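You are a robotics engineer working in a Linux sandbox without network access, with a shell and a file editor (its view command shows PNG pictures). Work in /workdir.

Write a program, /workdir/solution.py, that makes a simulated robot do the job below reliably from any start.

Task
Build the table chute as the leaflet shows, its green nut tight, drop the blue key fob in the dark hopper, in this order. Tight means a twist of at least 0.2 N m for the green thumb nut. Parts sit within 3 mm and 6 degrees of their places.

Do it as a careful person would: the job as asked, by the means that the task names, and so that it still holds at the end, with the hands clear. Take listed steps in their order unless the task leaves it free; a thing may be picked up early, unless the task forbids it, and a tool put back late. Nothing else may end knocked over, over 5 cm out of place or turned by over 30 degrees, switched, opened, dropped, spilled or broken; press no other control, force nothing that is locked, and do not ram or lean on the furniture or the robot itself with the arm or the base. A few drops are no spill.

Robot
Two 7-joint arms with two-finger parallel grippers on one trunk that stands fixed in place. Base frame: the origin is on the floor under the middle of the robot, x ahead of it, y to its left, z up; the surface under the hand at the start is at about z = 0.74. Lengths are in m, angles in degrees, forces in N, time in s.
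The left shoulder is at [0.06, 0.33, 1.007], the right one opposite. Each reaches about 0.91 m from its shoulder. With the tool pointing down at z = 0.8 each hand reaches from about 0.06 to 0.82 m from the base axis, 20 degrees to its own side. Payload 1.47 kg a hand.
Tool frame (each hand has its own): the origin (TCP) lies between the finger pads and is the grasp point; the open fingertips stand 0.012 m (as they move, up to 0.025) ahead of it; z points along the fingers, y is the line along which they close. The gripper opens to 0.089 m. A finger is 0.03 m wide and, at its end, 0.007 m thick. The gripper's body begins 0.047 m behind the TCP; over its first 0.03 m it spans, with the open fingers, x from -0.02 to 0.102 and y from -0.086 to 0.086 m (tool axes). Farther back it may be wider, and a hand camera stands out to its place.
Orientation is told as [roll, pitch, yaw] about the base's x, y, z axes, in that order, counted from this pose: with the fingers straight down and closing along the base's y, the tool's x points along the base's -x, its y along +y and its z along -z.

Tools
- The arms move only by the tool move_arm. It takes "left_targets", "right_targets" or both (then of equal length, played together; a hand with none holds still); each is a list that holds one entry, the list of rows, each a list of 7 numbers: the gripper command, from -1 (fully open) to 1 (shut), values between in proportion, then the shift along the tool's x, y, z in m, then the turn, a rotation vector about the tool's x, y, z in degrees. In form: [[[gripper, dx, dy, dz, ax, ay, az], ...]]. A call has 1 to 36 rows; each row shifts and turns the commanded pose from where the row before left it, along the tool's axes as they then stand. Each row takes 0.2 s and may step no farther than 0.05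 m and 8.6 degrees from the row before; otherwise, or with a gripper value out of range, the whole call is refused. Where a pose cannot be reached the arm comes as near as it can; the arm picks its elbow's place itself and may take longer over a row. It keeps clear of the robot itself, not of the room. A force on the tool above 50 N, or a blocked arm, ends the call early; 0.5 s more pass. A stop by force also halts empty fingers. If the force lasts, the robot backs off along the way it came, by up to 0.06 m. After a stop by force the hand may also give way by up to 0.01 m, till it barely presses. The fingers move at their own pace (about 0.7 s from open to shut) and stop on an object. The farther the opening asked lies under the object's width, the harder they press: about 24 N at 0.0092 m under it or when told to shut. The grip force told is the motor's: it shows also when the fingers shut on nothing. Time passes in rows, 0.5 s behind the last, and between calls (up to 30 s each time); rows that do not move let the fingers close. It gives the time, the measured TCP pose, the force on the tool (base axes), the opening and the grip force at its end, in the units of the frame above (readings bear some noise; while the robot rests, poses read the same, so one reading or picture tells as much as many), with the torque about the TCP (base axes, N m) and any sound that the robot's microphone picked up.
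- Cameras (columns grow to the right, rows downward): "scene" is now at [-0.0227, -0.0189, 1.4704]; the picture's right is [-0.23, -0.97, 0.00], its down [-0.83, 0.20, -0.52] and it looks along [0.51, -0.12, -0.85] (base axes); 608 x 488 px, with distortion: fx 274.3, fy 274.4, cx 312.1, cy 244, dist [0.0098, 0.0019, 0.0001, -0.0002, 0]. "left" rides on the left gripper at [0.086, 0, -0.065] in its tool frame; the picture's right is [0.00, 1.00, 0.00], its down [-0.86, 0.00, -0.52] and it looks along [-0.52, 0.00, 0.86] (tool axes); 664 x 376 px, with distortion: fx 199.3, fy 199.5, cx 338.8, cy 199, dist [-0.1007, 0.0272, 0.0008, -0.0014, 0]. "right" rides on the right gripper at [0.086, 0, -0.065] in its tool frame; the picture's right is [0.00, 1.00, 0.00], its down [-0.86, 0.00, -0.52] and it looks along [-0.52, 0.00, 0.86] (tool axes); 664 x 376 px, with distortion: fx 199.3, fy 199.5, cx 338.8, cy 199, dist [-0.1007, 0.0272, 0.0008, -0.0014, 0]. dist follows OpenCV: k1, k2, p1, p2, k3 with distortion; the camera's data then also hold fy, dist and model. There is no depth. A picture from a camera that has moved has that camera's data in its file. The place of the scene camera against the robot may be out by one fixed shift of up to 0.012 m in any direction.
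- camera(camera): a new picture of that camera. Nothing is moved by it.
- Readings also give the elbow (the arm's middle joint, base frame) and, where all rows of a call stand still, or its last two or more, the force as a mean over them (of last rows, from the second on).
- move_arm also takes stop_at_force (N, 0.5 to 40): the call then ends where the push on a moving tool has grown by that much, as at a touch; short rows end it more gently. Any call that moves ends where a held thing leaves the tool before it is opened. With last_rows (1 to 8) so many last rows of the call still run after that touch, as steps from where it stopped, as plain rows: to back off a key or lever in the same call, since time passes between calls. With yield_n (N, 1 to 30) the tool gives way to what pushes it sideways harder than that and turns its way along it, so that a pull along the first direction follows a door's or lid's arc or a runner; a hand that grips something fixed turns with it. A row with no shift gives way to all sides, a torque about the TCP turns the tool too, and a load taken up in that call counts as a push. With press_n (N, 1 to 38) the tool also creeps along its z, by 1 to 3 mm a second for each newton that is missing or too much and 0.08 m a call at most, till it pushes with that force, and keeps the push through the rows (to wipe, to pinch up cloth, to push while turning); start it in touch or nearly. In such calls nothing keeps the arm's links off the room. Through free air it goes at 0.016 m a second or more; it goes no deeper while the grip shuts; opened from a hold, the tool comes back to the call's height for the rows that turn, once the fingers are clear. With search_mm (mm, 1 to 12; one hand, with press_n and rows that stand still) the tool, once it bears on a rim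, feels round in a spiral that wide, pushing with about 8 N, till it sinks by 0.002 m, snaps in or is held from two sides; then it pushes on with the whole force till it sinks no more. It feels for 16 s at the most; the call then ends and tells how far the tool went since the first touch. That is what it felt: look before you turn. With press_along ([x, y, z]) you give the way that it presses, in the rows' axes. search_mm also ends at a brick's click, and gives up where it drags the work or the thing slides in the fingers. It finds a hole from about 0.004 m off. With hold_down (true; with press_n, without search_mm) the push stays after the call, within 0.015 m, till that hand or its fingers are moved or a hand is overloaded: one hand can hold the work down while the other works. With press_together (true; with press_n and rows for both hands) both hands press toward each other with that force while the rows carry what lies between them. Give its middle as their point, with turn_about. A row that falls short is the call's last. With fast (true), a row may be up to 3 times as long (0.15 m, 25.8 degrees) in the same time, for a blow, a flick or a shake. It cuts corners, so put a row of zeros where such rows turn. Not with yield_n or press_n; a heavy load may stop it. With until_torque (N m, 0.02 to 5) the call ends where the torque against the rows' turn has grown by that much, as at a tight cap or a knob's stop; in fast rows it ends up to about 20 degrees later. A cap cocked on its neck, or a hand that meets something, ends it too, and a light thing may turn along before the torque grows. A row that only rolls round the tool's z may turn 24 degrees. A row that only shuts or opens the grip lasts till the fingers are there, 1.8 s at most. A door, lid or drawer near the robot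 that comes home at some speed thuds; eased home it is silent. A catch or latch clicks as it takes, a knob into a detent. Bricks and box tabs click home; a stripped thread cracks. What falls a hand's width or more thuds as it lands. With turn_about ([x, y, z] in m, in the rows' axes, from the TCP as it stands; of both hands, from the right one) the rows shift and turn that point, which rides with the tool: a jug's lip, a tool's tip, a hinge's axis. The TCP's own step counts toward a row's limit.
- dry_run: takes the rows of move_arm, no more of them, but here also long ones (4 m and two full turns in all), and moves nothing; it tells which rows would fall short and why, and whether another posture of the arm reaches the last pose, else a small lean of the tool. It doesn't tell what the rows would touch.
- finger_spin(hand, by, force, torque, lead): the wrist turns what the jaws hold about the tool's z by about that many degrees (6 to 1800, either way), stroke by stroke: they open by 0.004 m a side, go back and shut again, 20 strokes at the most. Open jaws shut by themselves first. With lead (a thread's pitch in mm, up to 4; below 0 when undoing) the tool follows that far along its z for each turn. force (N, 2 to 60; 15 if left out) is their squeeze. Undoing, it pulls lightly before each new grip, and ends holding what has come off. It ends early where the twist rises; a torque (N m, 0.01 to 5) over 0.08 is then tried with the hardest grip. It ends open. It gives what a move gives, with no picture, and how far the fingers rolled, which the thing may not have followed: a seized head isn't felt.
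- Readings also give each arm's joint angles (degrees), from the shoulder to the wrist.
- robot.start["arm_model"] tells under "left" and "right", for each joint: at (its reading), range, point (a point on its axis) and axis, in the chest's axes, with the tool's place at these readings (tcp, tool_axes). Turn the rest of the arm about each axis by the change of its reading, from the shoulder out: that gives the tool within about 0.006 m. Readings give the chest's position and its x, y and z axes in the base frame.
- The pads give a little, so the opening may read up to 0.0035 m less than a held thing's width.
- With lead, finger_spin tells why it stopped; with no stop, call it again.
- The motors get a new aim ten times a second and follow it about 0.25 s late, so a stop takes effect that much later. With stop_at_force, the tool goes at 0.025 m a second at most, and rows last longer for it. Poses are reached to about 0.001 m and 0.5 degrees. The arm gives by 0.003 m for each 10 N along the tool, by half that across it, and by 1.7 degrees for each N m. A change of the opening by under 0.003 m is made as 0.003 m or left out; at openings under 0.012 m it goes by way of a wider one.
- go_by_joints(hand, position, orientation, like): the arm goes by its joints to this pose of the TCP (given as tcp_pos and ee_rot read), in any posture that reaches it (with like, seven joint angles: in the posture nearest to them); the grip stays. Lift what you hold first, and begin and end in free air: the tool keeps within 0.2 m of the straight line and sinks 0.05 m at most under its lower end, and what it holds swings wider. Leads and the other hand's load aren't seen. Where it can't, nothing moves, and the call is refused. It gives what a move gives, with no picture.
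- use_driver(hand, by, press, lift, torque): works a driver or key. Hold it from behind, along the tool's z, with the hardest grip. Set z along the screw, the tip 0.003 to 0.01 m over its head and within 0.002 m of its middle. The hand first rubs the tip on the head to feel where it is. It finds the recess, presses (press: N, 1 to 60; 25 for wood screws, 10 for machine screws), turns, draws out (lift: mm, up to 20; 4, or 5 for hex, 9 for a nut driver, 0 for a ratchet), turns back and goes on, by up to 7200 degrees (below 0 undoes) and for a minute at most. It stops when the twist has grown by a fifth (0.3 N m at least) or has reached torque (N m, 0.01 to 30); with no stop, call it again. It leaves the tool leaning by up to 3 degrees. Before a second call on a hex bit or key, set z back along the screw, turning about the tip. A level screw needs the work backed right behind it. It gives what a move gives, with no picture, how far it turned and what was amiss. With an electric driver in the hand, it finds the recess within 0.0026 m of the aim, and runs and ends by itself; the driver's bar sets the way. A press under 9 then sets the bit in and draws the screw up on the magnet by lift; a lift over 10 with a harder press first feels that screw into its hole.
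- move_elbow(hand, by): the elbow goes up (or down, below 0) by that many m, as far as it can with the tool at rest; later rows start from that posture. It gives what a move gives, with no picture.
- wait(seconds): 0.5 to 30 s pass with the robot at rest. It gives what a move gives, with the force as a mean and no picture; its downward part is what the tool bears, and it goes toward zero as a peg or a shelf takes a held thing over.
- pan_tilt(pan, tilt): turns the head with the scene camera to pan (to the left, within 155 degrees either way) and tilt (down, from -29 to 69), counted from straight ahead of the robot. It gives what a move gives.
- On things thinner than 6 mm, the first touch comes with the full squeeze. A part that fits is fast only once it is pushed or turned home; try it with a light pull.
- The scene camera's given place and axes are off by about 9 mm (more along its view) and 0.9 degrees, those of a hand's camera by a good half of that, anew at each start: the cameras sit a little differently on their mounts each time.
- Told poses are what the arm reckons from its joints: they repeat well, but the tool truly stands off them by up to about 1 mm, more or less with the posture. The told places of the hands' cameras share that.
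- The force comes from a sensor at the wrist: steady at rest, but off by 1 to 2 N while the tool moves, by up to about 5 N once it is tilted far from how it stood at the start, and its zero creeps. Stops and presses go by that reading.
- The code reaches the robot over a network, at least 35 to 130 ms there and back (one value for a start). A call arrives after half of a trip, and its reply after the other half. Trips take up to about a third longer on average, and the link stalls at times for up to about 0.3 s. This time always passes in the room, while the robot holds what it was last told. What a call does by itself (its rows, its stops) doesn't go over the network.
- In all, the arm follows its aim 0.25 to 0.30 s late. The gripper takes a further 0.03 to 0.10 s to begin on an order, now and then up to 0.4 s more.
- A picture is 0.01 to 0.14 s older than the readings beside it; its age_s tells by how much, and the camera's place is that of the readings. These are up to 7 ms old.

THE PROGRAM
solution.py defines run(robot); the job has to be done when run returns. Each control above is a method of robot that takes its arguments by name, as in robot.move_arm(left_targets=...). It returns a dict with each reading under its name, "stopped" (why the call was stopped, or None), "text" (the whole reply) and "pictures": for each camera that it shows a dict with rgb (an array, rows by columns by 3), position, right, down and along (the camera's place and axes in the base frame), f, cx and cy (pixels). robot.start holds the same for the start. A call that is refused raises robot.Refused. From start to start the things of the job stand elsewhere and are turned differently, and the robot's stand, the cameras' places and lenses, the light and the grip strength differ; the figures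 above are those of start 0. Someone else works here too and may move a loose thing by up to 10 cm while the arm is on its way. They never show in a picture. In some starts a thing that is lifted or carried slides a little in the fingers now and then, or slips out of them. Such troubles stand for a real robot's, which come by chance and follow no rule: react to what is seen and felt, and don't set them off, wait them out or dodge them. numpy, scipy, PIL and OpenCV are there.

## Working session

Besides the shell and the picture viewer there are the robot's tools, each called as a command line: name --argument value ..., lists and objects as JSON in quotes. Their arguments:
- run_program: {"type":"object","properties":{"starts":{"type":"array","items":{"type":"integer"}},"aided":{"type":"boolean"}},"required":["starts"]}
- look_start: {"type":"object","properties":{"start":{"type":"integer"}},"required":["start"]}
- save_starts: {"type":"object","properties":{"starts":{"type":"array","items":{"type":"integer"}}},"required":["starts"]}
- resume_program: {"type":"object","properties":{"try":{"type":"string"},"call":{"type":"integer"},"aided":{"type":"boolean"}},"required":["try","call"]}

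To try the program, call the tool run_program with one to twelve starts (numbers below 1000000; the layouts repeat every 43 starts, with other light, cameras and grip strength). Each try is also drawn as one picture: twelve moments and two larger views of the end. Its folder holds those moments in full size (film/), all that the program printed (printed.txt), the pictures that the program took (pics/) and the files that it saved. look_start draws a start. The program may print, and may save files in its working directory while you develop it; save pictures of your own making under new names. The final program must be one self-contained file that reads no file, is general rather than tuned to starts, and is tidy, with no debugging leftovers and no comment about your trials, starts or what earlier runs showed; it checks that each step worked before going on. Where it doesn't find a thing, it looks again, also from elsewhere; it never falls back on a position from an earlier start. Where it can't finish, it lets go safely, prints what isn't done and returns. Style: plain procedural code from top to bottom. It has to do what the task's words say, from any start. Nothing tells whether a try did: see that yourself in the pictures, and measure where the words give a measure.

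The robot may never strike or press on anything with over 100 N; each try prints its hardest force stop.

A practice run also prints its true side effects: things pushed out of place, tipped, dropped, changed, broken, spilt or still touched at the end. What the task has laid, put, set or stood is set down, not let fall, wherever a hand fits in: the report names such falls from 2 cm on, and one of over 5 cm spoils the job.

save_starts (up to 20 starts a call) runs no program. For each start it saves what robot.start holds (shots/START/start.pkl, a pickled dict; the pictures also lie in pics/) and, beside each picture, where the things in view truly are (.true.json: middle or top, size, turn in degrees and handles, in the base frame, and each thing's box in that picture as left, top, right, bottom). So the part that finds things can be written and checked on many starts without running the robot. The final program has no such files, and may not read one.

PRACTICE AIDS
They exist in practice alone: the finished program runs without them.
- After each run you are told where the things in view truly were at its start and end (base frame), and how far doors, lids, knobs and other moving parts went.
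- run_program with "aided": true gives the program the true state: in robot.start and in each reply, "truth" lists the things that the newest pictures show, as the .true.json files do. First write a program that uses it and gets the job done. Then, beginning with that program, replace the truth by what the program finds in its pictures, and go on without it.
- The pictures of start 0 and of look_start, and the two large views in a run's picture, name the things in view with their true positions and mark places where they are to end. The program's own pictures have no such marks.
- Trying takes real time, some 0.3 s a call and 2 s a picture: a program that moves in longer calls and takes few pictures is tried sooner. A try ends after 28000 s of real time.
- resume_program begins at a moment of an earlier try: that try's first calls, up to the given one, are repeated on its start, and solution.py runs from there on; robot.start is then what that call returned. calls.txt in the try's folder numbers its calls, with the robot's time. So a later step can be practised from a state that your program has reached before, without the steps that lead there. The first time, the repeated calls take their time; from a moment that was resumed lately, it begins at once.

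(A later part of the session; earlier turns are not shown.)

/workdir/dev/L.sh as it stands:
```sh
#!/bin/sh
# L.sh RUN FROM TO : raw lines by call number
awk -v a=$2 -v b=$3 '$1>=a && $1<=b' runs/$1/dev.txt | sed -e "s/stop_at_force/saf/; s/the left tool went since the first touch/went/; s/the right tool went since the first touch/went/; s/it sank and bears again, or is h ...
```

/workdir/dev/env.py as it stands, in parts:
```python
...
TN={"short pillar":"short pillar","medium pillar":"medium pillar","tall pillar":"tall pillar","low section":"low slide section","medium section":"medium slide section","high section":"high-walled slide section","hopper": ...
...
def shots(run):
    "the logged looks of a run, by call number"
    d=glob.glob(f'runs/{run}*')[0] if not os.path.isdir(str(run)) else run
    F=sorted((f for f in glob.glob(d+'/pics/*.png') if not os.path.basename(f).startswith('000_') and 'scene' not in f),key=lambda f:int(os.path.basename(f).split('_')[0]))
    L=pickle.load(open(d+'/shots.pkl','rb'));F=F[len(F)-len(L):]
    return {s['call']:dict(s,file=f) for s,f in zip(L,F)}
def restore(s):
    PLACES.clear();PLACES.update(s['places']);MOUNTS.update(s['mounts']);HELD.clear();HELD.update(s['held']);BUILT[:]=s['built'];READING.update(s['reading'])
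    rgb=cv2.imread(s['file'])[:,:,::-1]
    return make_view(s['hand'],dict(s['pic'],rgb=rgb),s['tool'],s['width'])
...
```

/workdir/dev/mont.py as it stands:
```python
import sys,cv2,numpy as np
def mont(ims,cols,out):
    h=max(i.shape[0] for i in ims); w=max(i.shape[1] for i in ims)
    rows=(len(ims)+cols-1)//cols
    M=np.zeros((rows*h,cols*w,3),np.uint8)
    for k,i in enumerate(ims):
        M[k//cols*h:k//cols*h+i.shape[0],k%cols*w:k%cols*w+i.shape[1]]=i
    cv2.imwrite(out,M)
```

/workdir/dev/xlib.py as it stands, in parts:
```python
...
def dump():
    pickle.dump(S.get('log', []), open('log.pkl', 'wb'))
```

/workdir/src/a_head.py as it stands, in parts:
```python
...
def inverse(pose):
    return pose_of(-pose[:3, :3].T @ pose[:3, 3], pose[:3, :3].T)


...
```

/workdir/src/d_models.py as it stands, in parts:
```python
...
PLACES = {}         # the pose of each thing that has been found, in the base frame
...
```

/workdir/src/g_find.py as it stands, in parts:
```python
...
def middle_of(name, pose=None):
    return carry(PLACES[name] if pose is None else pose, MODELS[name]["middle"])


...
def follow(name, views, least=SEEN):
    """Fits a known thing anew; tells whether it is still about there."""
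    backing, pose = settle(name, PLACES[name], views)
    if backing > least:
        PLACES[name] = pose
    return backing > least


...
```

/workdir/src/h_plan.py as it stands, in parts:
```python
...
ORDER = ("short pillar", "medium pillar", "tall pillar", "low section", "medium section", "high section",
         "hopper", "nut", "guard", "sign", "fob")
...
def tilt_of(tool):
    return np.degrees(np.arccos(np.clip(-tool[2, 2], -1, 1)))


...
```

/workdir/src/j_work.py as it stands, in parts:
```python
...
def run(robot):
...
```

```bash
cd /workdir; N=30 python3 dev/sum.py 022 170; grep -c tap_round runs/022*/dev.txt; cat runs/022*/printed.txt
```

```text
022_start55 calls 482 t 873.8 aim 0.5 1.6 1.9 1.2 1.3 1.5 0.4 0.7 2.6 nut True M0.32
  67 = follow False sup 0.29
  67 = take lost
  76 = search_near True true [768. 224. 797.] tilt 0 err [-0.3 0.9 0. ] tilt 0 cpu26
  169 .move_arm l 9 {stop_at_force: 5} [640.5 -9.8 892.8] F [0.4 0.3 1.3] w56.2 row 9: touch
022_start56 calls 405 t 850.3 aim 0.4 0.7 2.3 2.1 2.1 2.4 0.9 0.6 0.4 nut True M0.30
  153 #SLID medium slide section [0.2 0.1 4.1] gravity [0. 0. 1.] tilt 0 3
  157 = has_slid True
  159 = has_slid True held[-0.1 0.8 4.1 -0. -2.7 0. ]
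  159 = goal_for_held <medium section left c0.1 w56 tilt 3/3 cam -180/90 open 76/76>
  189 = has_slid True
  191 = has_slid True held[ 0.4 -0.2 3.1 0. 2.5 0. ] cpu1
  191 = goal_for_held <high section left c0.1 w56 tilt 3/3 cam 0/-90 open 76/76>
  199 #MOVED high-walled slide section [0.493, 0.056, 0.92] -90.0 -> [0.491, 0.058, 0.92] -90.0 1
  219 #SLID dark hopper [-1.3 0.5 4.6] gravity [-0.2 -0. 1. ] tilt 2 6
  220 #SLID dark hopper [ 0.4 -0.3 -4.1] gravity [-0.2 0. 1. ] tilt 6 2
  221 #SLID dark hopper [ 1.9 0.9 -4.4] gravity [-0.2 -0. 1. ] tilt 2 1
  231 #MOVED green thumb nut [0.594, -0.464, 0.747] 167.0 -> [0.603, -0.366, 0.747] 171.0 0
  232 = follow False sup 0.10
  232 = take lost
  241 = search_near True true [ 603. -366. 747.] tilt 0 err [-0. 0.1 -0.5] tilt 0 cpu1
  346 #MOVED orange dish guard [0.49, -0.247, 0.793] -179.0 -> [0.49, -0.246, 0.796] -179.0 1
  347 #MOVED orange dish guard [0.49, -0.246, 0.796] -179.0 -> [0.49, -0.246, 0.793] -180.0 0
  349 = next_move <SHOVE dish left c0.2 tilt 0 by [-27.4 -5.6 0. ]> cpu77
  349 shove <SHOVE dish left c0.2 tilt 0 by [-27.4 -5.6 0. ]>
  356 #MOVED clear dish [0.362, -0.021, 0.769] 40.0 -> [0.323, -0.028, 0.764] 39.0 0
022_start57 calls 509 t 1066.6 aim 1.4! 4.3! 2.7! 0.8 0.9 1.8 1.4 2.1 1.4 2.7 0.6 1.7 nut True M0.34
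  58 = has_slid True
  60 = has_slid True held[ 2.5 0.3 5.6 -0. 9. 0. ]
  60 = goal_for_held <short pillar left c2.1 w20 tilt 41/41 cam -90/-90 open 40/40>
  70 = feel_home False seated-aim [-0. -1.4 16.8] seated-global [ 1. -0.6 16.8]
  71 = goal_for_held <short pillar left c5.1 w20 tilt 41/41 cam -90/-90 open 40/40>
  78 = feel_home False seated-aim [ 0.8 -4.2 16. ] seated-global [ 1.9 -3.5 16. ]
  79 = goal_for_held <short pillar left c8.1 w20 tilt 41/41 cam -90/-90 open 40/40>
  86 = feel_home False seated-aim [ 1. 2.5 16.8] seated-global [ 2.2 3.5 16.8]
  87 = goal_for_held <short pillar left c1.5 w20 tilt 41/41 cam -90/-180 open 40/40> TABLE [465. 74.9 740. ]
  96 #MOVED short pillar [0.469, 0.074, 0.774] 90.0 -> [0.475, 0.074, 0.773] 90.0 1
  97 = put again cpu2
  102 = take again
  244 .move_arm l 9 {stop_at_force: 5} [641.1 157.2 955.1] F [0.1 1.1 1. ] w56.0 row 9: touch
  249 = next_move <hopper right c7.3 w32 tilt 0/0 cam 79/-90 open 52/52> TABLE [465. 103. 740.] cpu9
  270 = put again
  294 = next_move <nut right c9.9 w27 tilt 0/0 cam 102/15 open 47/47> TABLE [465. 54.9 740. ] cpu10
  315 = put again
022_start58 calls 522 t 1069.2 aim 0.8 3.1 2.1 1.3 2.5 1.6 0.9 3.3 2.2 nut True M0.29
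  20 = find_the_rest None [short pillar] cpu66
  166 = follow False sup 0.40
  166 = take lost
  175 = search_near True true [422. 98. 781.] tilt 0 err [0.1 0.5 0.4] tilt 0 cpu18
  323 #MOVED orange dish guard [0.541, -0.347, 0.793] 180.0 -> [0.541, -0.346, 0.796] 179.0 1
  324 #MOVED orange dish guard [0.541, -0.346, 0.796] 179.0 -> [0.54, -0.346, 0.793] -180.0 0
  341 = has_slid True
  343 = has_slid True held[ 1.9 0.2 -2.3 -0. 2.7 0. ]
  343 = goal_for_held <sign right c1.1 w60 tilt 33/33 cam 90/90 open 72/80> TABLE [395.3 75. 740. ]
  354 = put again cpu2
  369 = has_slid True
  371 = has_slid True held[ 1.7 0.1 -2. -0. 1.8 0. ]
  371 = goal_for_held <sign right c1.1 w60 tilt 32/32 cam 90/90 open 80/80> TABLE [395.3 75. 740. ]
  382 = put again cpu2
  397 = has_slid True
  399 = has_slid True held[ 0.1 0.1 -1.8 -0. 4. 0. ]
  399 = goal_for_held <sign right c1.2 w60 tilt 34/34 cam 90/90 open 80/80> TABLE [395.3 75. 740. ]
  410 = put again cpu2
  425 = has_slid True
  427 = has_slid True held[ 1.7 0.2 -1.6 -0. -1. 0. ]
  427 = goal_for_held <sign right c0.9 w60 tilt 29/29 cam 90/90 open 80/80> TABLE [395.3 75. 740. ]
  438 = put again cpu2
  453 = has_slid True
  455 = has_slid True held[ 0.7 0. -1.3 0. 4.6 -0. ]
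  455 = goal_for_held <sign right c1.2 w60 tilt 35/35 cam 90/90 open 80/80> TABLE [395.3 75. 740. ]
  466 = put again cpu2
  481 = has_slid True
  483 = goal_for_held <sign right c5.9 w60 tilt 30/30 cam 90/180 open 80/80>
  489 = has_slid True
022_start59 calls 386 t 806.0 aim 0.6 0.9 2.6 2.9 2.8 2.5 0.4 1.5 0.6 nut True M0.12
  190 .move_arm l 9 {stop_at_force: 5} [440.9 57.3 954.8] F [-0.6 -0.4 0.6] w55.9 row 9: touch
  192 #MOVED high-walled slide section [0.443, 0.057, 0.92] -90.0 -> [0.441, 0.059, 0.92] -90.0 1
  328 #MOVED orange dish guard [0.44, -0.246, 0.793] 180.0 -> [0.44, -0.246, 0.796] 180.0 0
  329 #MOVED orange dish guard [0.44, -0.246, 0.796] 180.0 -> [0.44, -0.246, 0.793] 180.0 0
  331 = next_move <SHOVE dish left c0.3 tilt 0 by [-27.1 -7. 0. ]> cpu76
  331 shove <SHOVE dish left c0.3 tilt 0 by [-27.1 -7. 0. ]>
  338 #MOVED clear dish [0.297, -0.029, 0.769] 45.0 -> [0.26, -0.035, 0.764] 44.0 0
  340 = follow False sup 0.39
  363 #MOVED green sign [0.392, -0.003, 0.765] 90.0 -> [0.392, -0.003, 0.768] 90.0 2
  364 #MOVED green sign [0.392, -0.003, 0.768] 90.0 -> [0.392, -0.004, 0.765] 90.0 0
022_start60 calls 452 t 850.8 aim 0.2 0.5 1.7 1.3 1.9 2.5 0.5 1.0 0.4 nut True M0.26
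  196 #SLID dark hopper [-0.2 -0.2 3.7] gravity [0.3 0. 0.9] tilt 0 4
  200 = has_slid True
  202 = has_slid True held[ 2.1 1.1 4.1 -0. -3.4 0. ]
  202 = goal_for_held <hopper right c1.0 w32 tilt 17/17 cam -90/180 open 52/52>
  387 = has_slid True
  389 = has_slid True held[-0.7 0.2 1.6 -0. -0.9 -0. ]
  389 = goal_for_held <guard right c2.4 w58 tilt 49/49 cam -90/-90 open 78/78>
  411 #SLID green sign [ 1.2 -0.2 4.3] gravity [0.5 0. 0.9] tilt 0 0
  415 = has_slid True
  417 = has_slid True held[ 2. 0.3 4.1 -0. 3. 0. ]
  417 = goal_for_held <sign right c3.7 w60 tilt 33/33 cam 90/180 open 72/80>
022_start61 calls 379 t 749.6 aim 1.6 0.5 1.8 2.7 3.1 1.6 0.5 2.1 0.7 nut True M0.28
  159 #MOVED medium slide section [0.492, -0.012, 0.873] -90.0 -> [0.49, -0.01, 0.874] -90.0 1
  210 #MOVED green thumb nut [0.391, -0.451, 0.747] 23.0 -> [0.444, -0.396, 0.747] 24.0 0
  211 = follow False sup 0.21
  211 = take lost
  220 = search_near True true [ 444. -396. 747.] tilt 0 err [-0.4 -0.9 -0.5] tilt 0 cpu1
  322 = has_slid True
  324 = has_slid True held[ 0.4 0.3 1.2 0. -3.4 -0. ]
  324 = goal_for_held <guard right c2.2 w58 tilt 47/47 cam -90/-90 open 78/78>
  335 #MOVED orange dish guard [0.489, -0.249, 0.795] 180.0 -> [0.49, -0.244, 0.793] -180.0 3
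022_start62 calls 472 t 836.6 aim 1.2 0.8 2.2 2.2 1.8 1.9 0.3 0.2 0.7 nut True M0.25

022_start63 calls 503 t 946.8 aim 2.7! 1.3! 2.3 0.7 1.7 1.6 1.8 2.3 0.3 1.2 1.2 nut True M0.25
  62 = feel_home False seated-aim [ 0.7 -2.6 8.1] seated-global [ 1.5 -2.1 8.1]
  63 = goal_for_held <short pillar left c1.0 w20 tilt 0/0 cam -90/90 open 40/40>
  72 = feel_home False seated-aim [-1.1 -0.6 8.4] seated-global [ 0.1 -0.4 8.4]
  73 = goal_for_held <short pillar left c3.8 w20 tilt 0/0 cam -90/-90 open 40/40>
  179 = has_slid True
  181 = has_slid True held[ 0.2 -0.2 3.2 -0. 2.3 0. ]
  181 = goal_for_held <medium section left c0.1 w56 tilt 2/2 cam 0/-90 open 76/76>
  226 #SLID dark hopper [-0.8 0.6 3.4] gravity [ 0.3 -0. 0.9] tilt 0 4
  230 = has_slid True
  232 = has_slid True held[ 3.7 1.3 3.2 -0. -2.8 0. ]
  232 = goal_for_held <hopper right c1.1 w32 tilt 17/17 cam -90/180 open 52/52>
  459 #MOVED orange dish guard [0.589, -0.246, 0.795] -180.0 -> [0.591, -0.246, 0.793] 180.0 0
022_start64 calls 527 t 1010.9 aim 2.5! 1.1 0.6 2.0 0.8 1.3 2.0 0.2 2.7 2.5 nut True M0.37
  54 #SLID short pillar [-23.2 -24.5 184.1] gravity [-0. -0. 1.] tilt 0 1
  54 .go_by_joints l dt1.5 dq51 off15 [ 632.8 78. 1006.4] F [-0.7 -3.3 -0.4] w0.0 stopped: the held thing left the tool {heard: thud, stopped (left hand): the held thing le
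  69 = search_near True true [647. 107. 801.] tilt 0 err [ 0. -0.3 -20. ] tilt 0 cpu26
  76 = take again
  97 = feel_home False seated-aim [-0.5 -2.5 -9.1] seated-global [ 0. -2.8 -9.1]
  98 = goal_for_held <short pillar left c1.0 w20 tilt 0/0 cam -90/-90 open 40/40>
  109 #MOVED short pillar [0.64, -0.021, 0.799] 90.0 -> [0.64, -0.02, 0.781] 90.0 0
  207 = sits_home False sup 0.31
  268 = next_move <nut right c11.2 w27 tilt 10/10 cam 11/150 open 47/47> TABLE [449.6 5.2 740. ] cpu31
  290 = put again
  478 #MOVED orange dish guard [0.641, -0.197, 0.794] -180.0 -> [0.64, -0.194, 0.793] -180.0 3
022_start65 calls 457 t 958.3 aim 0.6 0.7 0.5 1.7 2.4 2.7 0.3 0.8 0.6 nut True M0.30
  103 #SLID tall pillar [-110.5 21.6 173.9] gravity [0. 0. 1.] tilt 0 90
  103 .go_by_joints l dt2.8 dq87 off6 [549.5 26.9 986.1] F [-0.6 -0.1 -0.2] w0.0 stopped: the held thing left the tool {stopped (left hand): the held thing left the tool; t
  115 = search_near True true [657. 63. 750.] tilt 90 err [-1.3 -0.4 -0.1] tilt 90 cpu37
  115 = next_move <tall pillar left c10.3 w20 tilt 10/10 cam -1/0 open 40/40> TABLE [322. 383.7 749.9] cpu15
  138 = put again
  174 #SLID low slide section [-0.1 0.4 5.1] gravity [ 0. -0. 1.] tilt 0 4
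  178 = has_slid True
  180 = has_slid True held[ 0.1 0.1 4.8 -0. -4. 0. ]
  180 = goal_for_held <low section left c0.1 w56 tilt 4/4 cam -180/90 open 76/76>
  352 = next_move <guard right c11.8 w40 tilt 8/10 cam 179/90 open 60/60> TABLE [349.9 -62.3 742.8] cpu37
  373 = put again
  389 = has_slid True
  391 = has_slid True held[3.3 0.6 0.9 0. 7.6 0. ]
  391 = goal_for_held <guard right c1.2 w58 tilt 32/32 cam 90/90 open 78/78>
  400 #MOVED orange dish guard [0.541, -0.296, 0.793] -180.0 -> [0.54, -0.296, 0.796] -180.0 0
  401 #MOVED orange dish guard [0.54, -0.296, 0.796] -180.0 -> [0.54, -0.294, 0.793] -180.0 3
  403 = sits_home False sup 0.55
022_start66 calls 453 t 954.6 aim 0.2 0.7 1.8 1.9 2.5 1.9 0.4 6.4 0.2 nut True M0.40
  115 = next_move <guard left c7.4 w58 tilt 3/0 cam -86/45 open 78/78> TABLE [497.3 141.9 742.8] cpu19
  137 = put again
  349 = next_move <guard left c11.1 w58 tilt 10/10 cam 45/90 open 78/78> TABLE [ 350.4 -171.9 742.8] cpu31
  370 = put again cpu1
  396 = sits_home False sup 0.52
  434 = take again
runs/022_start55/dev.txt:1
runs/022_start56/dev.txt:0
runs/022_start57/dev.txt:1
runs/022_start58/dev.txt:0
runs/022_start59/dev.txt:1
runs/022_start60/dev.txt:0
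runs/022_start61/dev.txt:0
runs/022_start62/dev.txt:0
runs/022_start63/dev.txt:0
runs/022_start64/dev.txt:0
runs/022_start65/dev.txt:0
runs/022_start66/dev.txt:0
```

View /workdir/runs/022_start58/film.png

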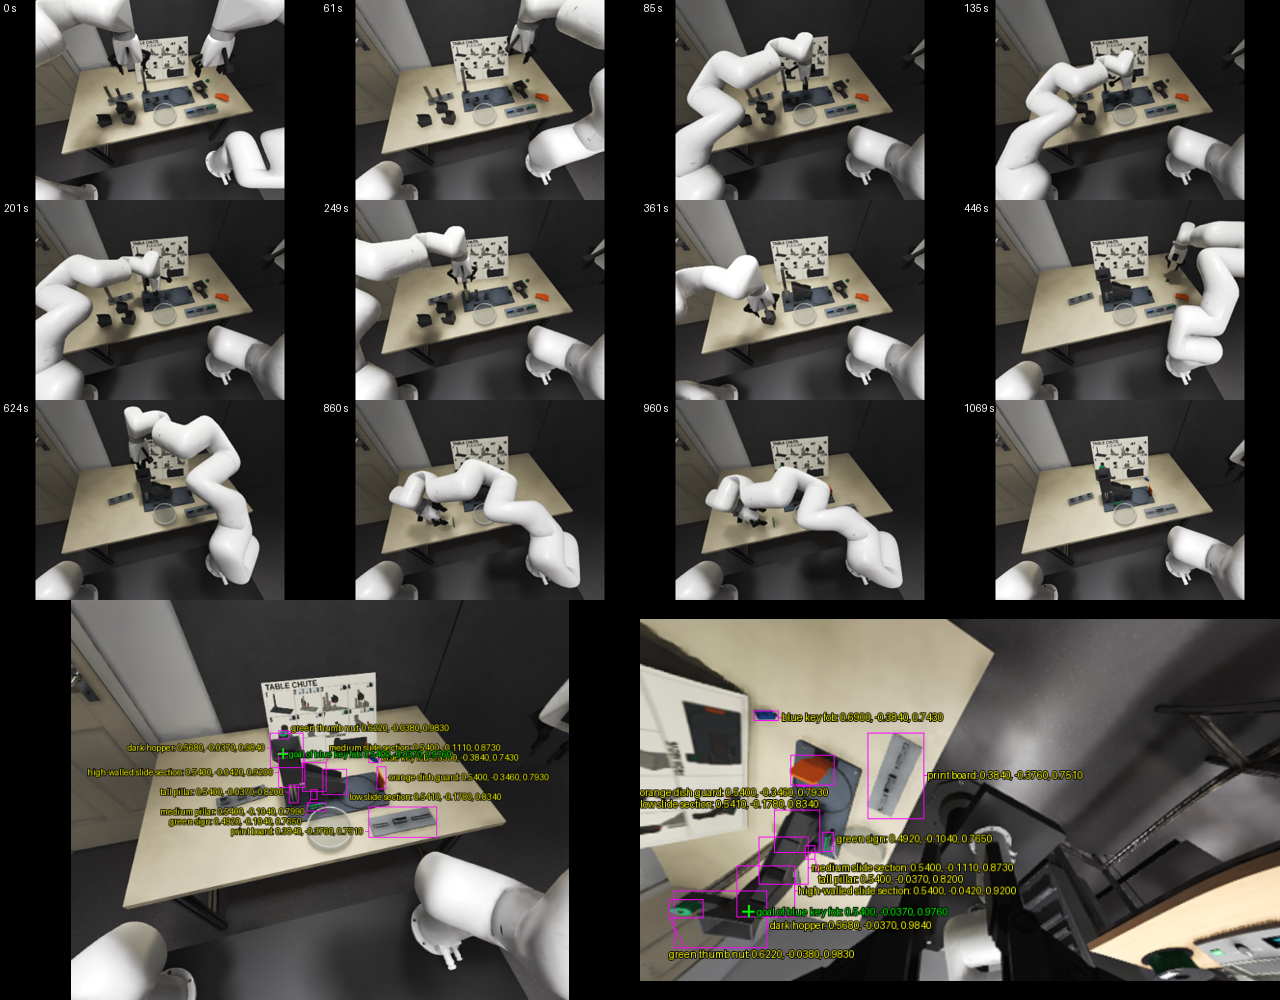

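```bash
cd /workdir; grep -n "= tighten" runs/022_start59/dev.txt | cut -c1-50; dev/L.sh 022_start59 285 305 220 | tail -32; echo; dev/L.sh 022_start57 50 72 200
```

```text
403: 302  603.8    = tighten True  
 285 584.8 mv r 1 [ 522.3 61.9 1004. ] F [ 0.6 -0.2 0.4] M0.00 nut 131.0 0.983 w36.0 
 286 585.8 mv r 8 [ 522.6 61.8 1004. ] F [ 0.7 -0.2 0.2] M-0.01 nut 131.0 0.983 w36.0 
 287 588.0 mv r 1 [ 522.7 62.1 1003.9] F [1.3 0.9 0.1] M0.00 nut 131.0 0.983 w27.1 
 288 589.0 mv r 2 [ 522.7 62.1 1003.9] F [0.4 0.3 0.4] M0.19 nut 129.0 0.983 w27.1 
 289 590.0 mv r 2 [ 522.7 62.1 1003.9] F [0.9 0.5 0.4] M0.13 nut 129.0 0.983 w27.1 
 290 591.0 mv r 2 [ 522.7 62.1 1003.9] F [-0.5 -0.5 0.4] M0.06 nut 129.0 0.983 w27.1 
 291 592.0 mv r 2 [ 522.7 62. 1003.9] F [ 0.2 -0.3 0.5] M0.10 nut 129.0 0.983 w27.1 
 292 592.9 mv r 2 [ 522.8 61.9 1003.8] F [ 0.7 -0.1 0.4] M0.04 nut 129.0 0.983 w27.1 
 293 593.9 mv r 2 [ 522.8 61.9 1003.8] F [ 0.2 -0.8 0.9] M-0.01 nut 129.0 0.983 w26.9 
 294 594.9 mv r 2 [ 522.5 62. 1003.8] F [ 0.4 -0.8 0.5] M0.19 nut 129.0 0.983 w26.4 
 295 595.9 mv r 2 [ 522.3 62.2 1003.8] F [ 0.6 -0.3 0.1] M0.14 nut 127.0 0.983 w26.4 
 296 596.9 mv r 2 [ 522.5 62. 1003.8] F [-0.4 -0.5 0.6] M0.20 nut 125.0 0.983 w26.4 
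 297 597.9 mv r 2 [ 522.5 62. 1003.8] F [1.6 1.2 0.4] M0.23 nut 123.0 0.983 w26.9 
 298 598.9 mv r 2 [ 522.4 62. 1003.8] F [1. 0.5 0. ] M0.22 nut 121.0 0.983 w26.9 
 299 599.8 mv r 2 [ 522.3 62.1 1003.7] F [1.2 0.3 0.1] M0.21 nut 121.0 0.983 w27.1 
 300 600.8 mv r 2 [ 522.7 61.6 1003.7] F [ 0.1 -0.9 0.1] M0.18 nut 121.0 0.983 w27.1 
 301 601.8 mv r 2 [ 522.6 61.7 1003.7] F [0.7 0.4 0. ] M0.14 nut 121.0 0.983 w27.1 
 302 602.8 mv r 2 [ 522.6 61.1 1003.8] F [ 0.7 -0.2 0.2] M0.12 nut 121.0 0.983 w27.1 
 302 603.8 = tighten True 
 303 603.8 mv r 2 [ 522.7 61.1 1003.8] F [ 0. -0.7 0.4] w27.1 
 304 604.8 mv r 1 [ 522.7 61.1 1003.7] F [ 0.5 -0.2 0.3] w47.5 
 305 606.0 mv r 3 {saf: 8} [ 522.7 60.2 1084.1] F [0.7 0.1 0.1] w47.5 

 50 117.9 mv l 1 [895.8 324.5 802.2] F [-0.1 0.5 0.1] w19.9 
 51 119.1 mv l 2 {saf: 15} [895.9 324. 841.9] F [-0.2 0.6 -0.3] w19.9 
 52 121.6 mv l 1 [896. 324. 841.9] F [-0.3 0.5 -0.4] w19.9 
 52 122.5 = take held 
 52 122.5 put <short pillar left c8.4 w20 tilt 50/50 cam -90/-90 open 40/40>
 53 122.5 mv l 4 [896.1 324.5 962.2] F [-0.1 0.3 -0.4] w19.9 
 54 124.5 gj l dt2.4 dq37 off0 [ 641.3 41.8 1040.7] F [ 0.1 0.3 -0.1] w19.9 
 55 126.9 mv l 5 [640.2 40.1 880.2] F [ 0.2 0.4 -0.2] w19.9 
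 56 129.3 mv l 2 {saf: 6} [639.9 39.9 840.1] F [ 0.4 0.5 -0.3] w19.9 
 57 131.8 mv l 1 [640. 40. 840.3] F [ 0.5 0.4 -0.4] w19.9 
 58 132.6 .look left held err [1. 2.3 0.2] yaw 180.0 tilt 0
 58 132.6 = has_slid True 
 59 132.6 mv l 2 [640.3 70.5 866.2] F [ 0.4 0.5 -0.3] w19.9 
 60 134.1 .look left held err [1.3 1.8 0.1] yaw 180.0 tilt 0
 60 134.1 = has_slid True held[ 2.5 0.3 5.6 -0. 9. 0. ] 
 60 134.1 = goal_for_held <short pillar left c2.1 w20 tilt 41/41 cam -90/-90 open 40/40> 
 61 134.1 mv l 4 [640.7 70.5 986.4] F [ 0.2 0.1 -0.3] w19.9 
 62 136.1 gj l dt1.1 dq10 off1 [640.4 41.5 924. ] F [ 0.2 0.6 -0.1] w19.9 
 63 137.2 mv l 2 [639.5 40.8 883.5] F [ 0.3 0.6 -0.3] w19.9 
 64 138.2 mv l 2 {saf: 6} [640.4 41.4 844. ] F [ 0. 0.2 -0.4] w19.9 
 65 140.7 mv l 1 [640.3 41.3 843.9] F [ 0.1 0.2 -0.4] w19.9 
 66 141.6 .look left held err [ 1. -3.3 -2. ] yaw 180.0 tilt 9
 66 141.6 = has_slid False held[-0.1 0. -0. -0. -0. 0. ] 
 66 141.6 = plate_offset [ 1. 0.9 -0. ] y0 
 67 141.6 mv l 2 {saf: 4} [641.5 41.2 837.8] F [ 0.2 0.4 -0.2] w19.9 
 68 143.0 mv l 12 {saf: 4} [641.8 41.4 830.9] F [0.3 0.6 0.2] w19.9 row 5: touch 
 69 144.6 mv l 5 {press_n: 7} [642.1 41.2 830.7] F [-2.3 1.4 7.6] w19.9 
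 70 146.3 mv l 5 {press_n: 12, search_mm: 4} [639.9 41.1 830.6] F [0.4 1.5 6.5] w19.9 {went: [-0.0021, 0.0, 0.0]}
 70 163.2 = feel_home False seated-aim [-0. -1.4 16.8] seated-global [ 1. -0.6 16.8] 
 71 163.2 mv l 2 {saf: 15} [637.9 39.2 843.7] F [ 0.4 0.4 -0.4] w19.9 
 71 164.7 = goal_for_held <short pillar left c5.1 w20 tilt 41/41 cam -90/-90 open 40/40> 
 72 164.7 mv l 2 {saf: 6} [638.4 39.8 843.9] F [ 0.2 0.4 -0.3] w19.9 
```

```bash
cd /workdir; dev/L.sh 022_start58 326 372 180;  cat dev/t18.py dev/t17.py
```

```text
 326 695.7 .look right 
 326 695.7 = sits_home True sup 0.90 
 326 695.7 = put home 
 326 695.7 = next_move <sign right c9.7 w60 tilt 30/30 cam -1/180 open 72/80> cpu6
 326 695.7 take <sign right c9.7 w60 tilt 30/30 cam -1/180 open 72/80>
 327 695.7 mv r 1 [ 540.8 -421.3 882.7] F [-0.1 1. 0.4] w72.0 
 328 703.1 gj r dt2.0 dq58 off1 [ 419.9 -444.8 851.7] F [-0.3 0.2 -0.7] w72.0 
 329 705.1 .look right 
 329 705.1 = follow True sign[-0.5 0.1 -0. 0. -0. -0.2] sup 0.65 
 330 705.1 mv r 3 {saf: 5} [ 398.7 -444.9 816.7] F [-0.8 0. -0.8] w72.0 
 331 707.7 .look right 
 331 707.7 = follow True sign[-1.8 0.5 0. 0. 0. 0.5] sup 0.76 
 332 707.7 mv r 3 {saf: 5} [ 377.7 -444.1 782.2] F [-0.9 0.1 -0.8] w72.0 
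 333 710.2 mv r 1 [ 377.8 -444.1 782.3] F [-1. -0.2 -1. ] w60.0 
 334 712.0 mv r 2 {saf: 15} [ 377.3 -444.5 822.2] F [-0.9 -0.2 -1.1] w60.0 
 335 714.4 mv r 1 [ 377.1 -444.5 822. ] F [-1. 0.2 -0.9] w60.0 
 335 715.2 = take held 
 335 715.2 put <sign right c9.7 w60 tilt 30/30 cam 90/180 open 72/80>
 336 715.2 mv r 3 [ 376.8 -444.4 901.9] F [-0.7 -0.1 -0.8] w60.0 
 337 716.8 gj r dt5.0 dq168 off2 [ 455.7 -103.1 1157. ] F [-1.1 0.4 0.4] w60.0 
 338 721.8 mv r 9 [ 475.3 -103.6 841.9] F [-1. 0.5 0.4] w60.0 
 339 724.2 mv r 2 {saf: 6} [ 496.1 -103.3 807.4] F [-1. 0.6 0.6] w60.0 
 340 726.6 mv r 1 [ 496. -103.4 807.4] F [-0.8 0.6 0.4] w60.0 
 341 727.4 .look right held err [ 3. -0.4 -0.2] yaw 90.0 tilt 0
 341 727.4 = has_slid True 
 342 727.4 mv r 2 [ 475.2 -102.7 841.6] F [-1.2 0.7 0.3] w60.0 
 343 728.8 .look right held err [3.2 0.3 0. ] yaw 90.0 tilt 0
 343 728.8 = has_slid True held[ 1.9 0.2 -2.3 -0. 2.7 0. ] 
 343 728.8 = goal_for_held <sign right c1.1 w60 tilt 33/33 cam 90/90 open 72/80> TABLE [395.3 75. 740. ] 
 344 728.8 mv r 3 [ 454.8 -102.6 916.6] F [-1. 0.6 0.1] w60.0 
 345 730.9 gj r dt3.5 dq124 off1 [394.8 68.8 956. ] F [-1.5 -0.4 -1.1] w60.0 
 346 734.4 mv r 4 [394.4 69.1 835.3] F [-1.6 -0.4 -1. ] w60.0 
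 347 735.8 mv r 2 {saf: 6} [394.8 69.1 795.6] F [-1.5 -0.8 -0.8] w60.0 
 348 738.2 mv r 1 [394.8 69.1 795.7] F [-1.6 -0.5 -0.7] w60.0 
 349 739.0 .look right held err [-0. 0.1 0.9] yaw 0.0 tilt 2
 349 739.0 = has_slid False held[ 0. -0.4 0. 0. -0. -0. ] 
 350 739.0 mv r 2 {saf: 4} [395.9 68.8 785.4] F [-1.5 -0.5 -0.8] w60.0 
 351 740.5 mv r 7 {saf: 4} [396.1 69.7 776.9] F [-1.6 -0.7 -0.2] w60.0 row 6: touch 
 352 742.2 mv r 2 [394.8 68.7 776.8] F [-1.6 -0.4 -0.6] w60.0 
 353 743.3 mv r 1 [395.7 68.5 777. ] F [-1.3 -0.5 -0.8] w79.6 
 354 744.5 mv r 3 {saf: 8} [394.8 112.3 844.4] F [-1.4 -0.7 -0.8] w79.6 
 354 748.5 = put again cpu2
 354 748.5 = next_move <sign right c8.7 w60 tilt 30/30 cam 90/180 open 80/80> cpu7
 354 748.5 take <sign right c8.7 w60 tilt 30/30 cam 90/180 open 80/80>
 355 748.5 mv r 1 [394.9 112.2 844.3] F [-1.3 -0.6 -0.9] w79.6 
 356 756.4 mv r 2 {saf: 6} [394.5 110.6 845.6] F [-1.2 -0.6 -0.7] w79.6 
 357 757.4 .look right 
 357 757.4 = follow True sign[-1.1 -1.6 -0. -0. 0. -0.1] sup 0.75 
 358 757.4 mv r 3 {saf: 5} [393.5 88.4 811.4] F [-1.2 -0.3 -0.6] w79.6 
 359 760.0 .look right 
 359 760.0 = follow True sign[-0.1 -0.3 0. -0. 0. -0. ] sup 0.92 
 360 760.0 mv r 3 {saf: 5} [393.2 67.8 776.3] F [-1.7 -0.7 -0.9] w79.6 
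 361 762.5 mv r 1 [393.1 67.9 776.4] F [-1.4 -0.6 -0.8] w60.0 
 362 764.2 mv r 2 {saf: 15} [393.1 68.6 815.9] F [-1.5 -0.6 -0.7] w60.0 
 363 766.6 mv r 1 [393.2 68.5 815.8] F [-1.5 -0.6 -1. ] w60.0 
 363 767.4 = take held 
 363 767.4 put <sign right c8.7 w60 tilt 30/30 cam 90/180 open 80/80>
 364 767.4 mv r 8 [ 392.4 68.1 1095.8] F [-1.7 -0.5 -0.9] w60.0 
 365 770.4 gj r dt3.8 dq130 off2 [ 456.4 -103.3 1036.6] F [-1.1 0.3 0.6] w60.0 
 366 774.2 mv r 6 [ 475.3 -102.9 842. ] F [-1.1 0.3 0. ] w60.0 
 367 776.0 mv r 2 {saf: 6} [ 496.3 -103.2 807.5] F [-1.2 0.7 0. ] w60.0 
 368 778.4 mv r 1 [ 496.2 -103.4 807.6] F [-0.9 0.5 0.1] w60.0 
 369 779.2 .look right held err [2.2 0.6 0. ] yaw 90.0 tilt 1
 369 779.2 = has_slid True 
 370 779.2 mv r 2 [ 476.3 -103.4 842.4] F [-1.1 0.5 0.4] w60.0 
 371 780.6 .look right held err [ 2.3 0.6 -0.2] yaw 90.0 tilt 1
 371 780.6 = has_slid True held[ 1.7 0.1 -2. -0. 1.8 0. ] 
 371 780.6 = goal_for_held <sign right c1.1 w60 tilt 32/32 cam 90/90 open 80/80> TABLE [395.3 75. 740. ] 
 372 780.6 mv r 3 [ 456.5 -103. 917.3] F [-1.1 0.5 0.4] w60.0 
"t18.py RUN:CALL... : the held thing before and after has_slid"
exec(open('dev/env.py').read())
ims=[]
for a in sys.argv[1:]:
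    run,c=a.split(':');v=restore(shots(run)[int(c)]);m=MODELS[HELD['name']];F=[(hand_model(v['width'],True),v['tool'])]
    c=pixels_of(v,carry(held_pose(v['tool']),m['middle'])[None])[0]
    for k in range(2):
        ims.append(overlay(v,[(m,held_pose(v['tool']),F,True)],float(os.environ.get('Z',2.2)),c,(380,330)))
        if k==0: print(has_slid(v))
grid(ims,4)
"t17.py RUNPREFIX... : has_slid on all logged in-hand looks"
exec(open('dev/env.py').read())
import re
PA,PB,PC=[float(x) for x in os.environ.get('P','10 0.015 0.13').split()]
def f(run):
    S=shots(run);o=[];n=0;K=sorted(S)
    for c,s in S.items():
        if not s['held'] or not s['truth'] or not re.search(os.environ.get('W','.'),s['held']['name']): continue
        name=s['held']['name'];t=[t for t in s['truth'] if t['name']==TN[name] and 'centre' in t]
        if not t or name=='fob': continue
        t=t[0];nx=S[K[K.index(c)+1]] if c<K[-1] else None;v2=restore(nx) if nx and nx['held'] and nx['call']-c<9 else None
        v=restore(s);e=lambda:(middle_of(name,held_pose(v['tool']))-t['centre'])*1000
        e0=e();r=has_slid([v]);r2='';n+=1
        if np.linalg.norm(e0)>12 or e0[2]<-5: continue
        if r: r2=('2' if v2 else '1')+str(has_slid([v,v2 or v]))
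        e1=e()
        if r or np.linalg.norm(e0)>2.8 or np.linalg.norm(e1)>2.8:
            o.append('%s %d %s %s %s before %s after %s tilt %s/%.0f %s'%(run[5:],c,name,r,r2,e0.round(1),e1.round(1),t['tilt'],np.degrees(np.arccos(held_pose(v['tool'])[2,2].clip(-1,1))),'WORSE' if np.linalg.norm(e1)>np.linalg.norm(e0)+1 else 'miss' if np.linalg.norm(e1)>2.8 else ''))
    return '\n'.join(o+['%s: %d looks'%(run[5:],n)])
pmap(f,sorted(d for a in sys.argv[1:] for d in glob.glob('runs/%s*'%a)))
```

```bash
cd /workdir; cat > dev/t19.py <<'E'
"t19.py RUNPREFIX... : where the hold's error comes from, in the tool's frame"
exec(open('dev/env.py').read())
import re
def f(run):
    S=shots(run);K=sorted(S);o=[]
    pos={}
    for l in open(run+'/dev.txt'):
        m=re.match(r' *(\d+) +\S+ +\.move_arm .*?\[ *(\S+) +(\S+) +([^ \]]+) *\] F',l)
        if m: pos[int(m[1])]=np.array([float(x) for x in m.groups()[1:]])/1000
    for a,b in zip(K,K[1:]):
        s,h=S[a],S[b]
        if s['held'] or not h['held'] or not s['truth'] or not h['truth']: continue
        name=h['held']['name']
        g=lambda s:[t for t in s['truth'] if t['name']==TN[name] and 'centre' in t]
        if not g(s) or not g(h) or name=='fob': continue
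        v=restore(s);follow(name,[v],0.3);hold=h['held']['hold'];T=PLACES[name]@hold
        e_see=T[:3,:3].T@(middle_of(name)-g(s)[0]['centre'])*1000
        e_go=T[:3,:3].T@(pos[a+2]-T[:3,3])*1000
        e_held=h['tool'][:3,:3].T@(middle_of(name,h['tool']@inverse(hold))-g(h)[0]['centre'])*1000
        o.append((run[5:],a,name,tilt_of(T),e_see,e_go,e_held))
    return o
with mp.Pool(2) as P: R=sum(P.map(f,sorted(d for a in sys.argv[1:] for d in glob.glob('runs/%s*'%a))),[])
pickle.dump(R,open('/tmp/t19.pkl','wb'))
for name in ORDER:
    L=[r for r in R if r[2]==name and np.abs(r[6]).max()<3.6]
    if not L: continue
    see,go,held=(np.array([r[k] for r in L]) for k in (4,5,6))
    print('%-15s n%d see %s +- %s | go %s +- %s | held %s +- %s | held-go %s +- %s'%(name,len(L),*[x.round(1) for a in (see,go,held,held-go) for x in (a.mean(0),a.std(0))]))
for r in R:
    if r[2]=='sign' or r[0]=='022_start57': print(r[0],r[1],r[2],'%.0f'%r[3],*[x.round(1) for x in r[4:]])
E
python3 dev/t19.py 021 022
```

```text
short pillar    n24 see [-0.2 -0.2 -0.1] +- [0.6 0.9 0.3] | go [-0.1 -0.1 -0. ] +- [0.3 0.4 0.3] | held [-0.5 -0.2 -0.7] +- [0.8 0.4 1.1] | held-go [-0.4 -0.1 -0.7] +- [0.8 0.5 0.9]
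medium pillar   n24 see [-0.   0.2  0.1] +- [0.7 0.7 0.3] | go [ 0.   0.  -0.1] +- [0.3 0.2 0.3] | held [-0.2  0.  -0.5] +- [0.6 0.5 0.9] | held-go [-0.2  0.  -0.3] +- [0.5 0.4 0.9]
tall pillar     n26 see [-0.3  0.1 -0.5] +- [0.7 0.6 0.3] | go [ 0.   0.1 -0.1] +- [0.3 0.3 0.3] | held [-0.1 -0.  -0.3] +- [0.7 0.5 0.4] | held-go [-0.2 -0.1 -0.2] +- [0.7 0.5 0.3]
low section     n21 see [-0.   0.2 -0.1] +- [0.7 0.4 0.1] | go [-0.   0.  -0.2] +- [0.3 0.3 0.3] | held [-0.1  0.1 -0.4] +- [0.7 0.5 0.3] | held-go [-0.1  0.1 -0.2] +- [0.7 0.6 0.3]
medium section  n23 see [ 0.1  0.2 -0.6] +- [0.5 0.6 0. ] | go [-0.1 -0.  -0.2] +- [0.3 0.2 0.3] | held [-0.   0.  -0.7] +- [0.8 0.5 1.1] | held-go [ 0.1  0.  -0.4] +- [0.8 0.5 1. ]
high section    n23 see [-0.2  0.4 -0.4] +- [0.6 0.5 0.1] | go [-0.   0.1 -0.4] +- [0.3 0.2 0.2] | held [-0.2  0.1 -0.4] +- [0.8 0.4 0.3] | held-go [-0.1  0.  -0. ] +- [0.8 0.4 0.2]
hopper          n25 see [-0.3 -0.1 -0. ] +- [0.6 0.7 0.2] | go [ 0.  -0.  -0.1] +- [0.4 0.3 0.3] | held [-0.1 -0.1 -0.7] +- [1.1 0.4 1.3] | held-go [-0.1 -0.  -0.6] +- [1.  0.5 1.2]
nut             n27 see [-0.3  0.1  0.4] +- [0.7 0.7 0.2] | go [ 0.1  0.1 -0.1] +- [0.3 0.3 0.4] | held [-0.3 -0.   0.4] +- [0.8 0.4 0.7] | held-go [-0.4 -0.1  0.5] +- [0.7 0.4 0.6]
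guard           n28 see [-0.4  0.2  0.5] +- [0.7 0.8 0.7] | go [-0.   0.  -0.1] +- [0.4 0.4 0.3] | held [-0.2 -0.1 -0.1] +- [1.1 0.5 0.8] | held-go [-0.2 -0.1  0. ] +- [1.  0.6 0.7]
sign            n29 see [-0.9 -0.2  0.7] +- [0.8 0.8 0.4] | go [-0.1 -0.1 -0.1] +- [0.4 0.3 0.3] | held [-0.9 -0.1  0.2] +- [1.  0.4 1.1] | held-go [-0.8 -0.   0.3] +- [1.  0.5 1. ]
021_start43 414 sign 20 [-2.  -1.4  1. ] [-0.1 -0.7 -0.2] [-0.9 -0.7  0.6]
021_start44 397 sign 20 [-0.8 -0.2  0.6] [ 0.4  0.3 -0.1] [-1.2 -0.8  0.7]
021_start45 345 sign 20 [-0.7 -1.   0.5] [-0.2  0.1 -0.2] [-1.5 -0.3  0.2]
021_start46 439 sign 20 [-0.9  0.6  0.6] [0.5 0.1 0. ] [0.7 0.4 0.9]
021_start47 404 sign 20 [-1.   0.8  0.6] [-0.5  0.   0.1] [-1.3  0.3  0.4]
021_start48 401 sign 20 [-2.6  0.8  1.2] [ 0.   0.1 -0.3] [-1.6 -0.6  0.4]
021_start49 338 sign 20 [-1.8  1.1  0.9] [ 0.3 -0.2 -0.1] [0.7 0.1 0.3]
021_start50 383 sign 20 [0.4 0.5 0.1] [ 0.1  0.3 -0.4] [0.  0.3 0.2]
021_start51 370 sign 20 [0.2 0.6 0.2] [-0.1  0.2  0.1] [-1.2 -0.4 -1.4]
021_start52 499 sign 20 [0.7 0.9 0. ] [-0.3 -0.2 -0.4] [-0.  -0.2  0.2]
021_start53 335 sign 20 [-1.1 -0.   0.7] [-0.7  0.   0.2] [-0.8 -0.1  0.7]
021_start54 596 sign 20 [-0.4 -0.3  0.4] [ 0.2 -0.1 -0.4] [-0.4  0.7 -0.3]
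022_start55 439 sign 20 [-1.6 -0.3  0.9] [-0.5 -0.4 -0. ] [-2.2 -0.3  1.5]
022_start56 365 sign 20 [-0.8 -0.8  0.6] [ 0.1 -0.4 -0.2] [-0.6 -0.4 -2.9]
022_start57 48 short pillar 50 [-0.9 -1.8 -1. ] [-0.  -0.2 -0.3] [-1.3 -1.  -1.9]
022_start57 108 short pillar 10 [-0.4 -0.9  0.1] [ 0.4 -0.4 -0.3] [-1.8 -1.1  0.2]
022_start57 132 medium pillar 0 [-1.7  0.2 -0. ] [-0.5 -0.6  0.3] [-1.4 -1.2  0.4]
022_start57 157 tall pillar 0 [-2.4  0.4 -0.5] [-0.   0.2 -0.1] [-1.8  0.4 -0.2]
022_start57 182 low section 0 [ 0.6  0.6 -0.1] [-0.4  0.1 -0. ] [-0.4  0.8 -0.2]
022_start57 207 medium section 0 [ 0.1  0.8 -0.6] [-0.3 -0.1 -0.1] [ 0.   1.1 -0.5]
022_start57 229 high section 0 [-0.8  0.7 -0.4] [-0.1  0.  -0.1] [ 1.2  0.3 -0.6]
022_start57 255 hopper 0 [-0.5 -0.8  0. ] [ 0.2 -0.2 -0.4] [-0.8  0.  -0.5]
022_start57 276 hopper 10 [-1.1 -1.1 -0.2] [ 0.  -0.3  0.3] [-0.5 -0.8 -0.6]
022_start57 300 nut 0 [-0.7 -0.1  0.5] [ 0.4  0.1 -0.6] [-0.   0.1  0. ]
022_start57 324 nut 10 [-1.7  0.6  0.2] [0.1 0.3 0.2] [0.6 0.4 0.5]
022_start57 444 guard 42 [-0.4  1.1  0.5] [-0.4  0.1 -0.1] [-0.7  0.2  0. ]
022_start57 466 sign 20 [-1.2  0.6  0.7] [ 0.1  0.5 -0.2] [-1.7  0.4  1.2]
022_start58 331 sign 30 [-2.1 -0.8  1.5] [ 0.4 -0.  -0.2] [-2.5 -0.4  1.7]
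022_start58 359 sign 30 [-0.7 -1.   0.7] [-1.  -0.9  0.5] [-1.9  0.6  1.1]
022_start58 387 sign 30 [-0.5 -0.5  0.6] [ 0.1 -0.   0.6] [-0.6 -0.2  0.8]
022_start58 415 sign 30 [-0.6 -0.7  0.6] [-0.5 -0.4  0.1] [-1.2 -0.3  0.6]
022_start58 443 sign 30 [-0.5 -0.9  0.6] [-0.4  0.1  0.2] [-1.3 -0.2  1. ]
022_start58 471 sign 30 [-1.  -0.7  0.8] [-1.1  0.   0.4] [-1.2  0.1  1. ]
022_start59 347 sign 20 [0.6 0.6 0. ] [ 0.1 -0.4 -0.1] [ 1.7 -0.5  0.5]
022_start60 405 sign 30 [-2.5 -1.6  1.7] [-0.1 -0.3 -0.2] [-3.3 -0.2 -2.6]
022_start61 342 sign 20 [-0.9  0.8  0.6] [ 0.1  0.2 -0.4] [-0.6  0.7 -0.2]
022_start62 434 sign 20 [-0.7 -0.6  0.5] [-0.1 -0.1 -0.1] [-1.1  0.1  0.6]
022_start63 466 sign 20 [-1.8 -1.4  0.9] [ 0.3 -0.4 -0.8] [-0.7 -0.5 -1.4]
022_start64 485 sign 20 [-1.3 -0.6  0.7] [-0.5 -0.3  0.4] [-1.  -0.2  1.2]
022_start65 417 sign 20 [-1.1  0.6  0.7] [ 0.1  0.  -0. ] [-0.6 -0.6 -0.7]
022_start66 410 sign 20 [ 0.2 -0.3  0.2] [-0.8  0.1 -0. ] [-0.5  0.1 -0.3]
```

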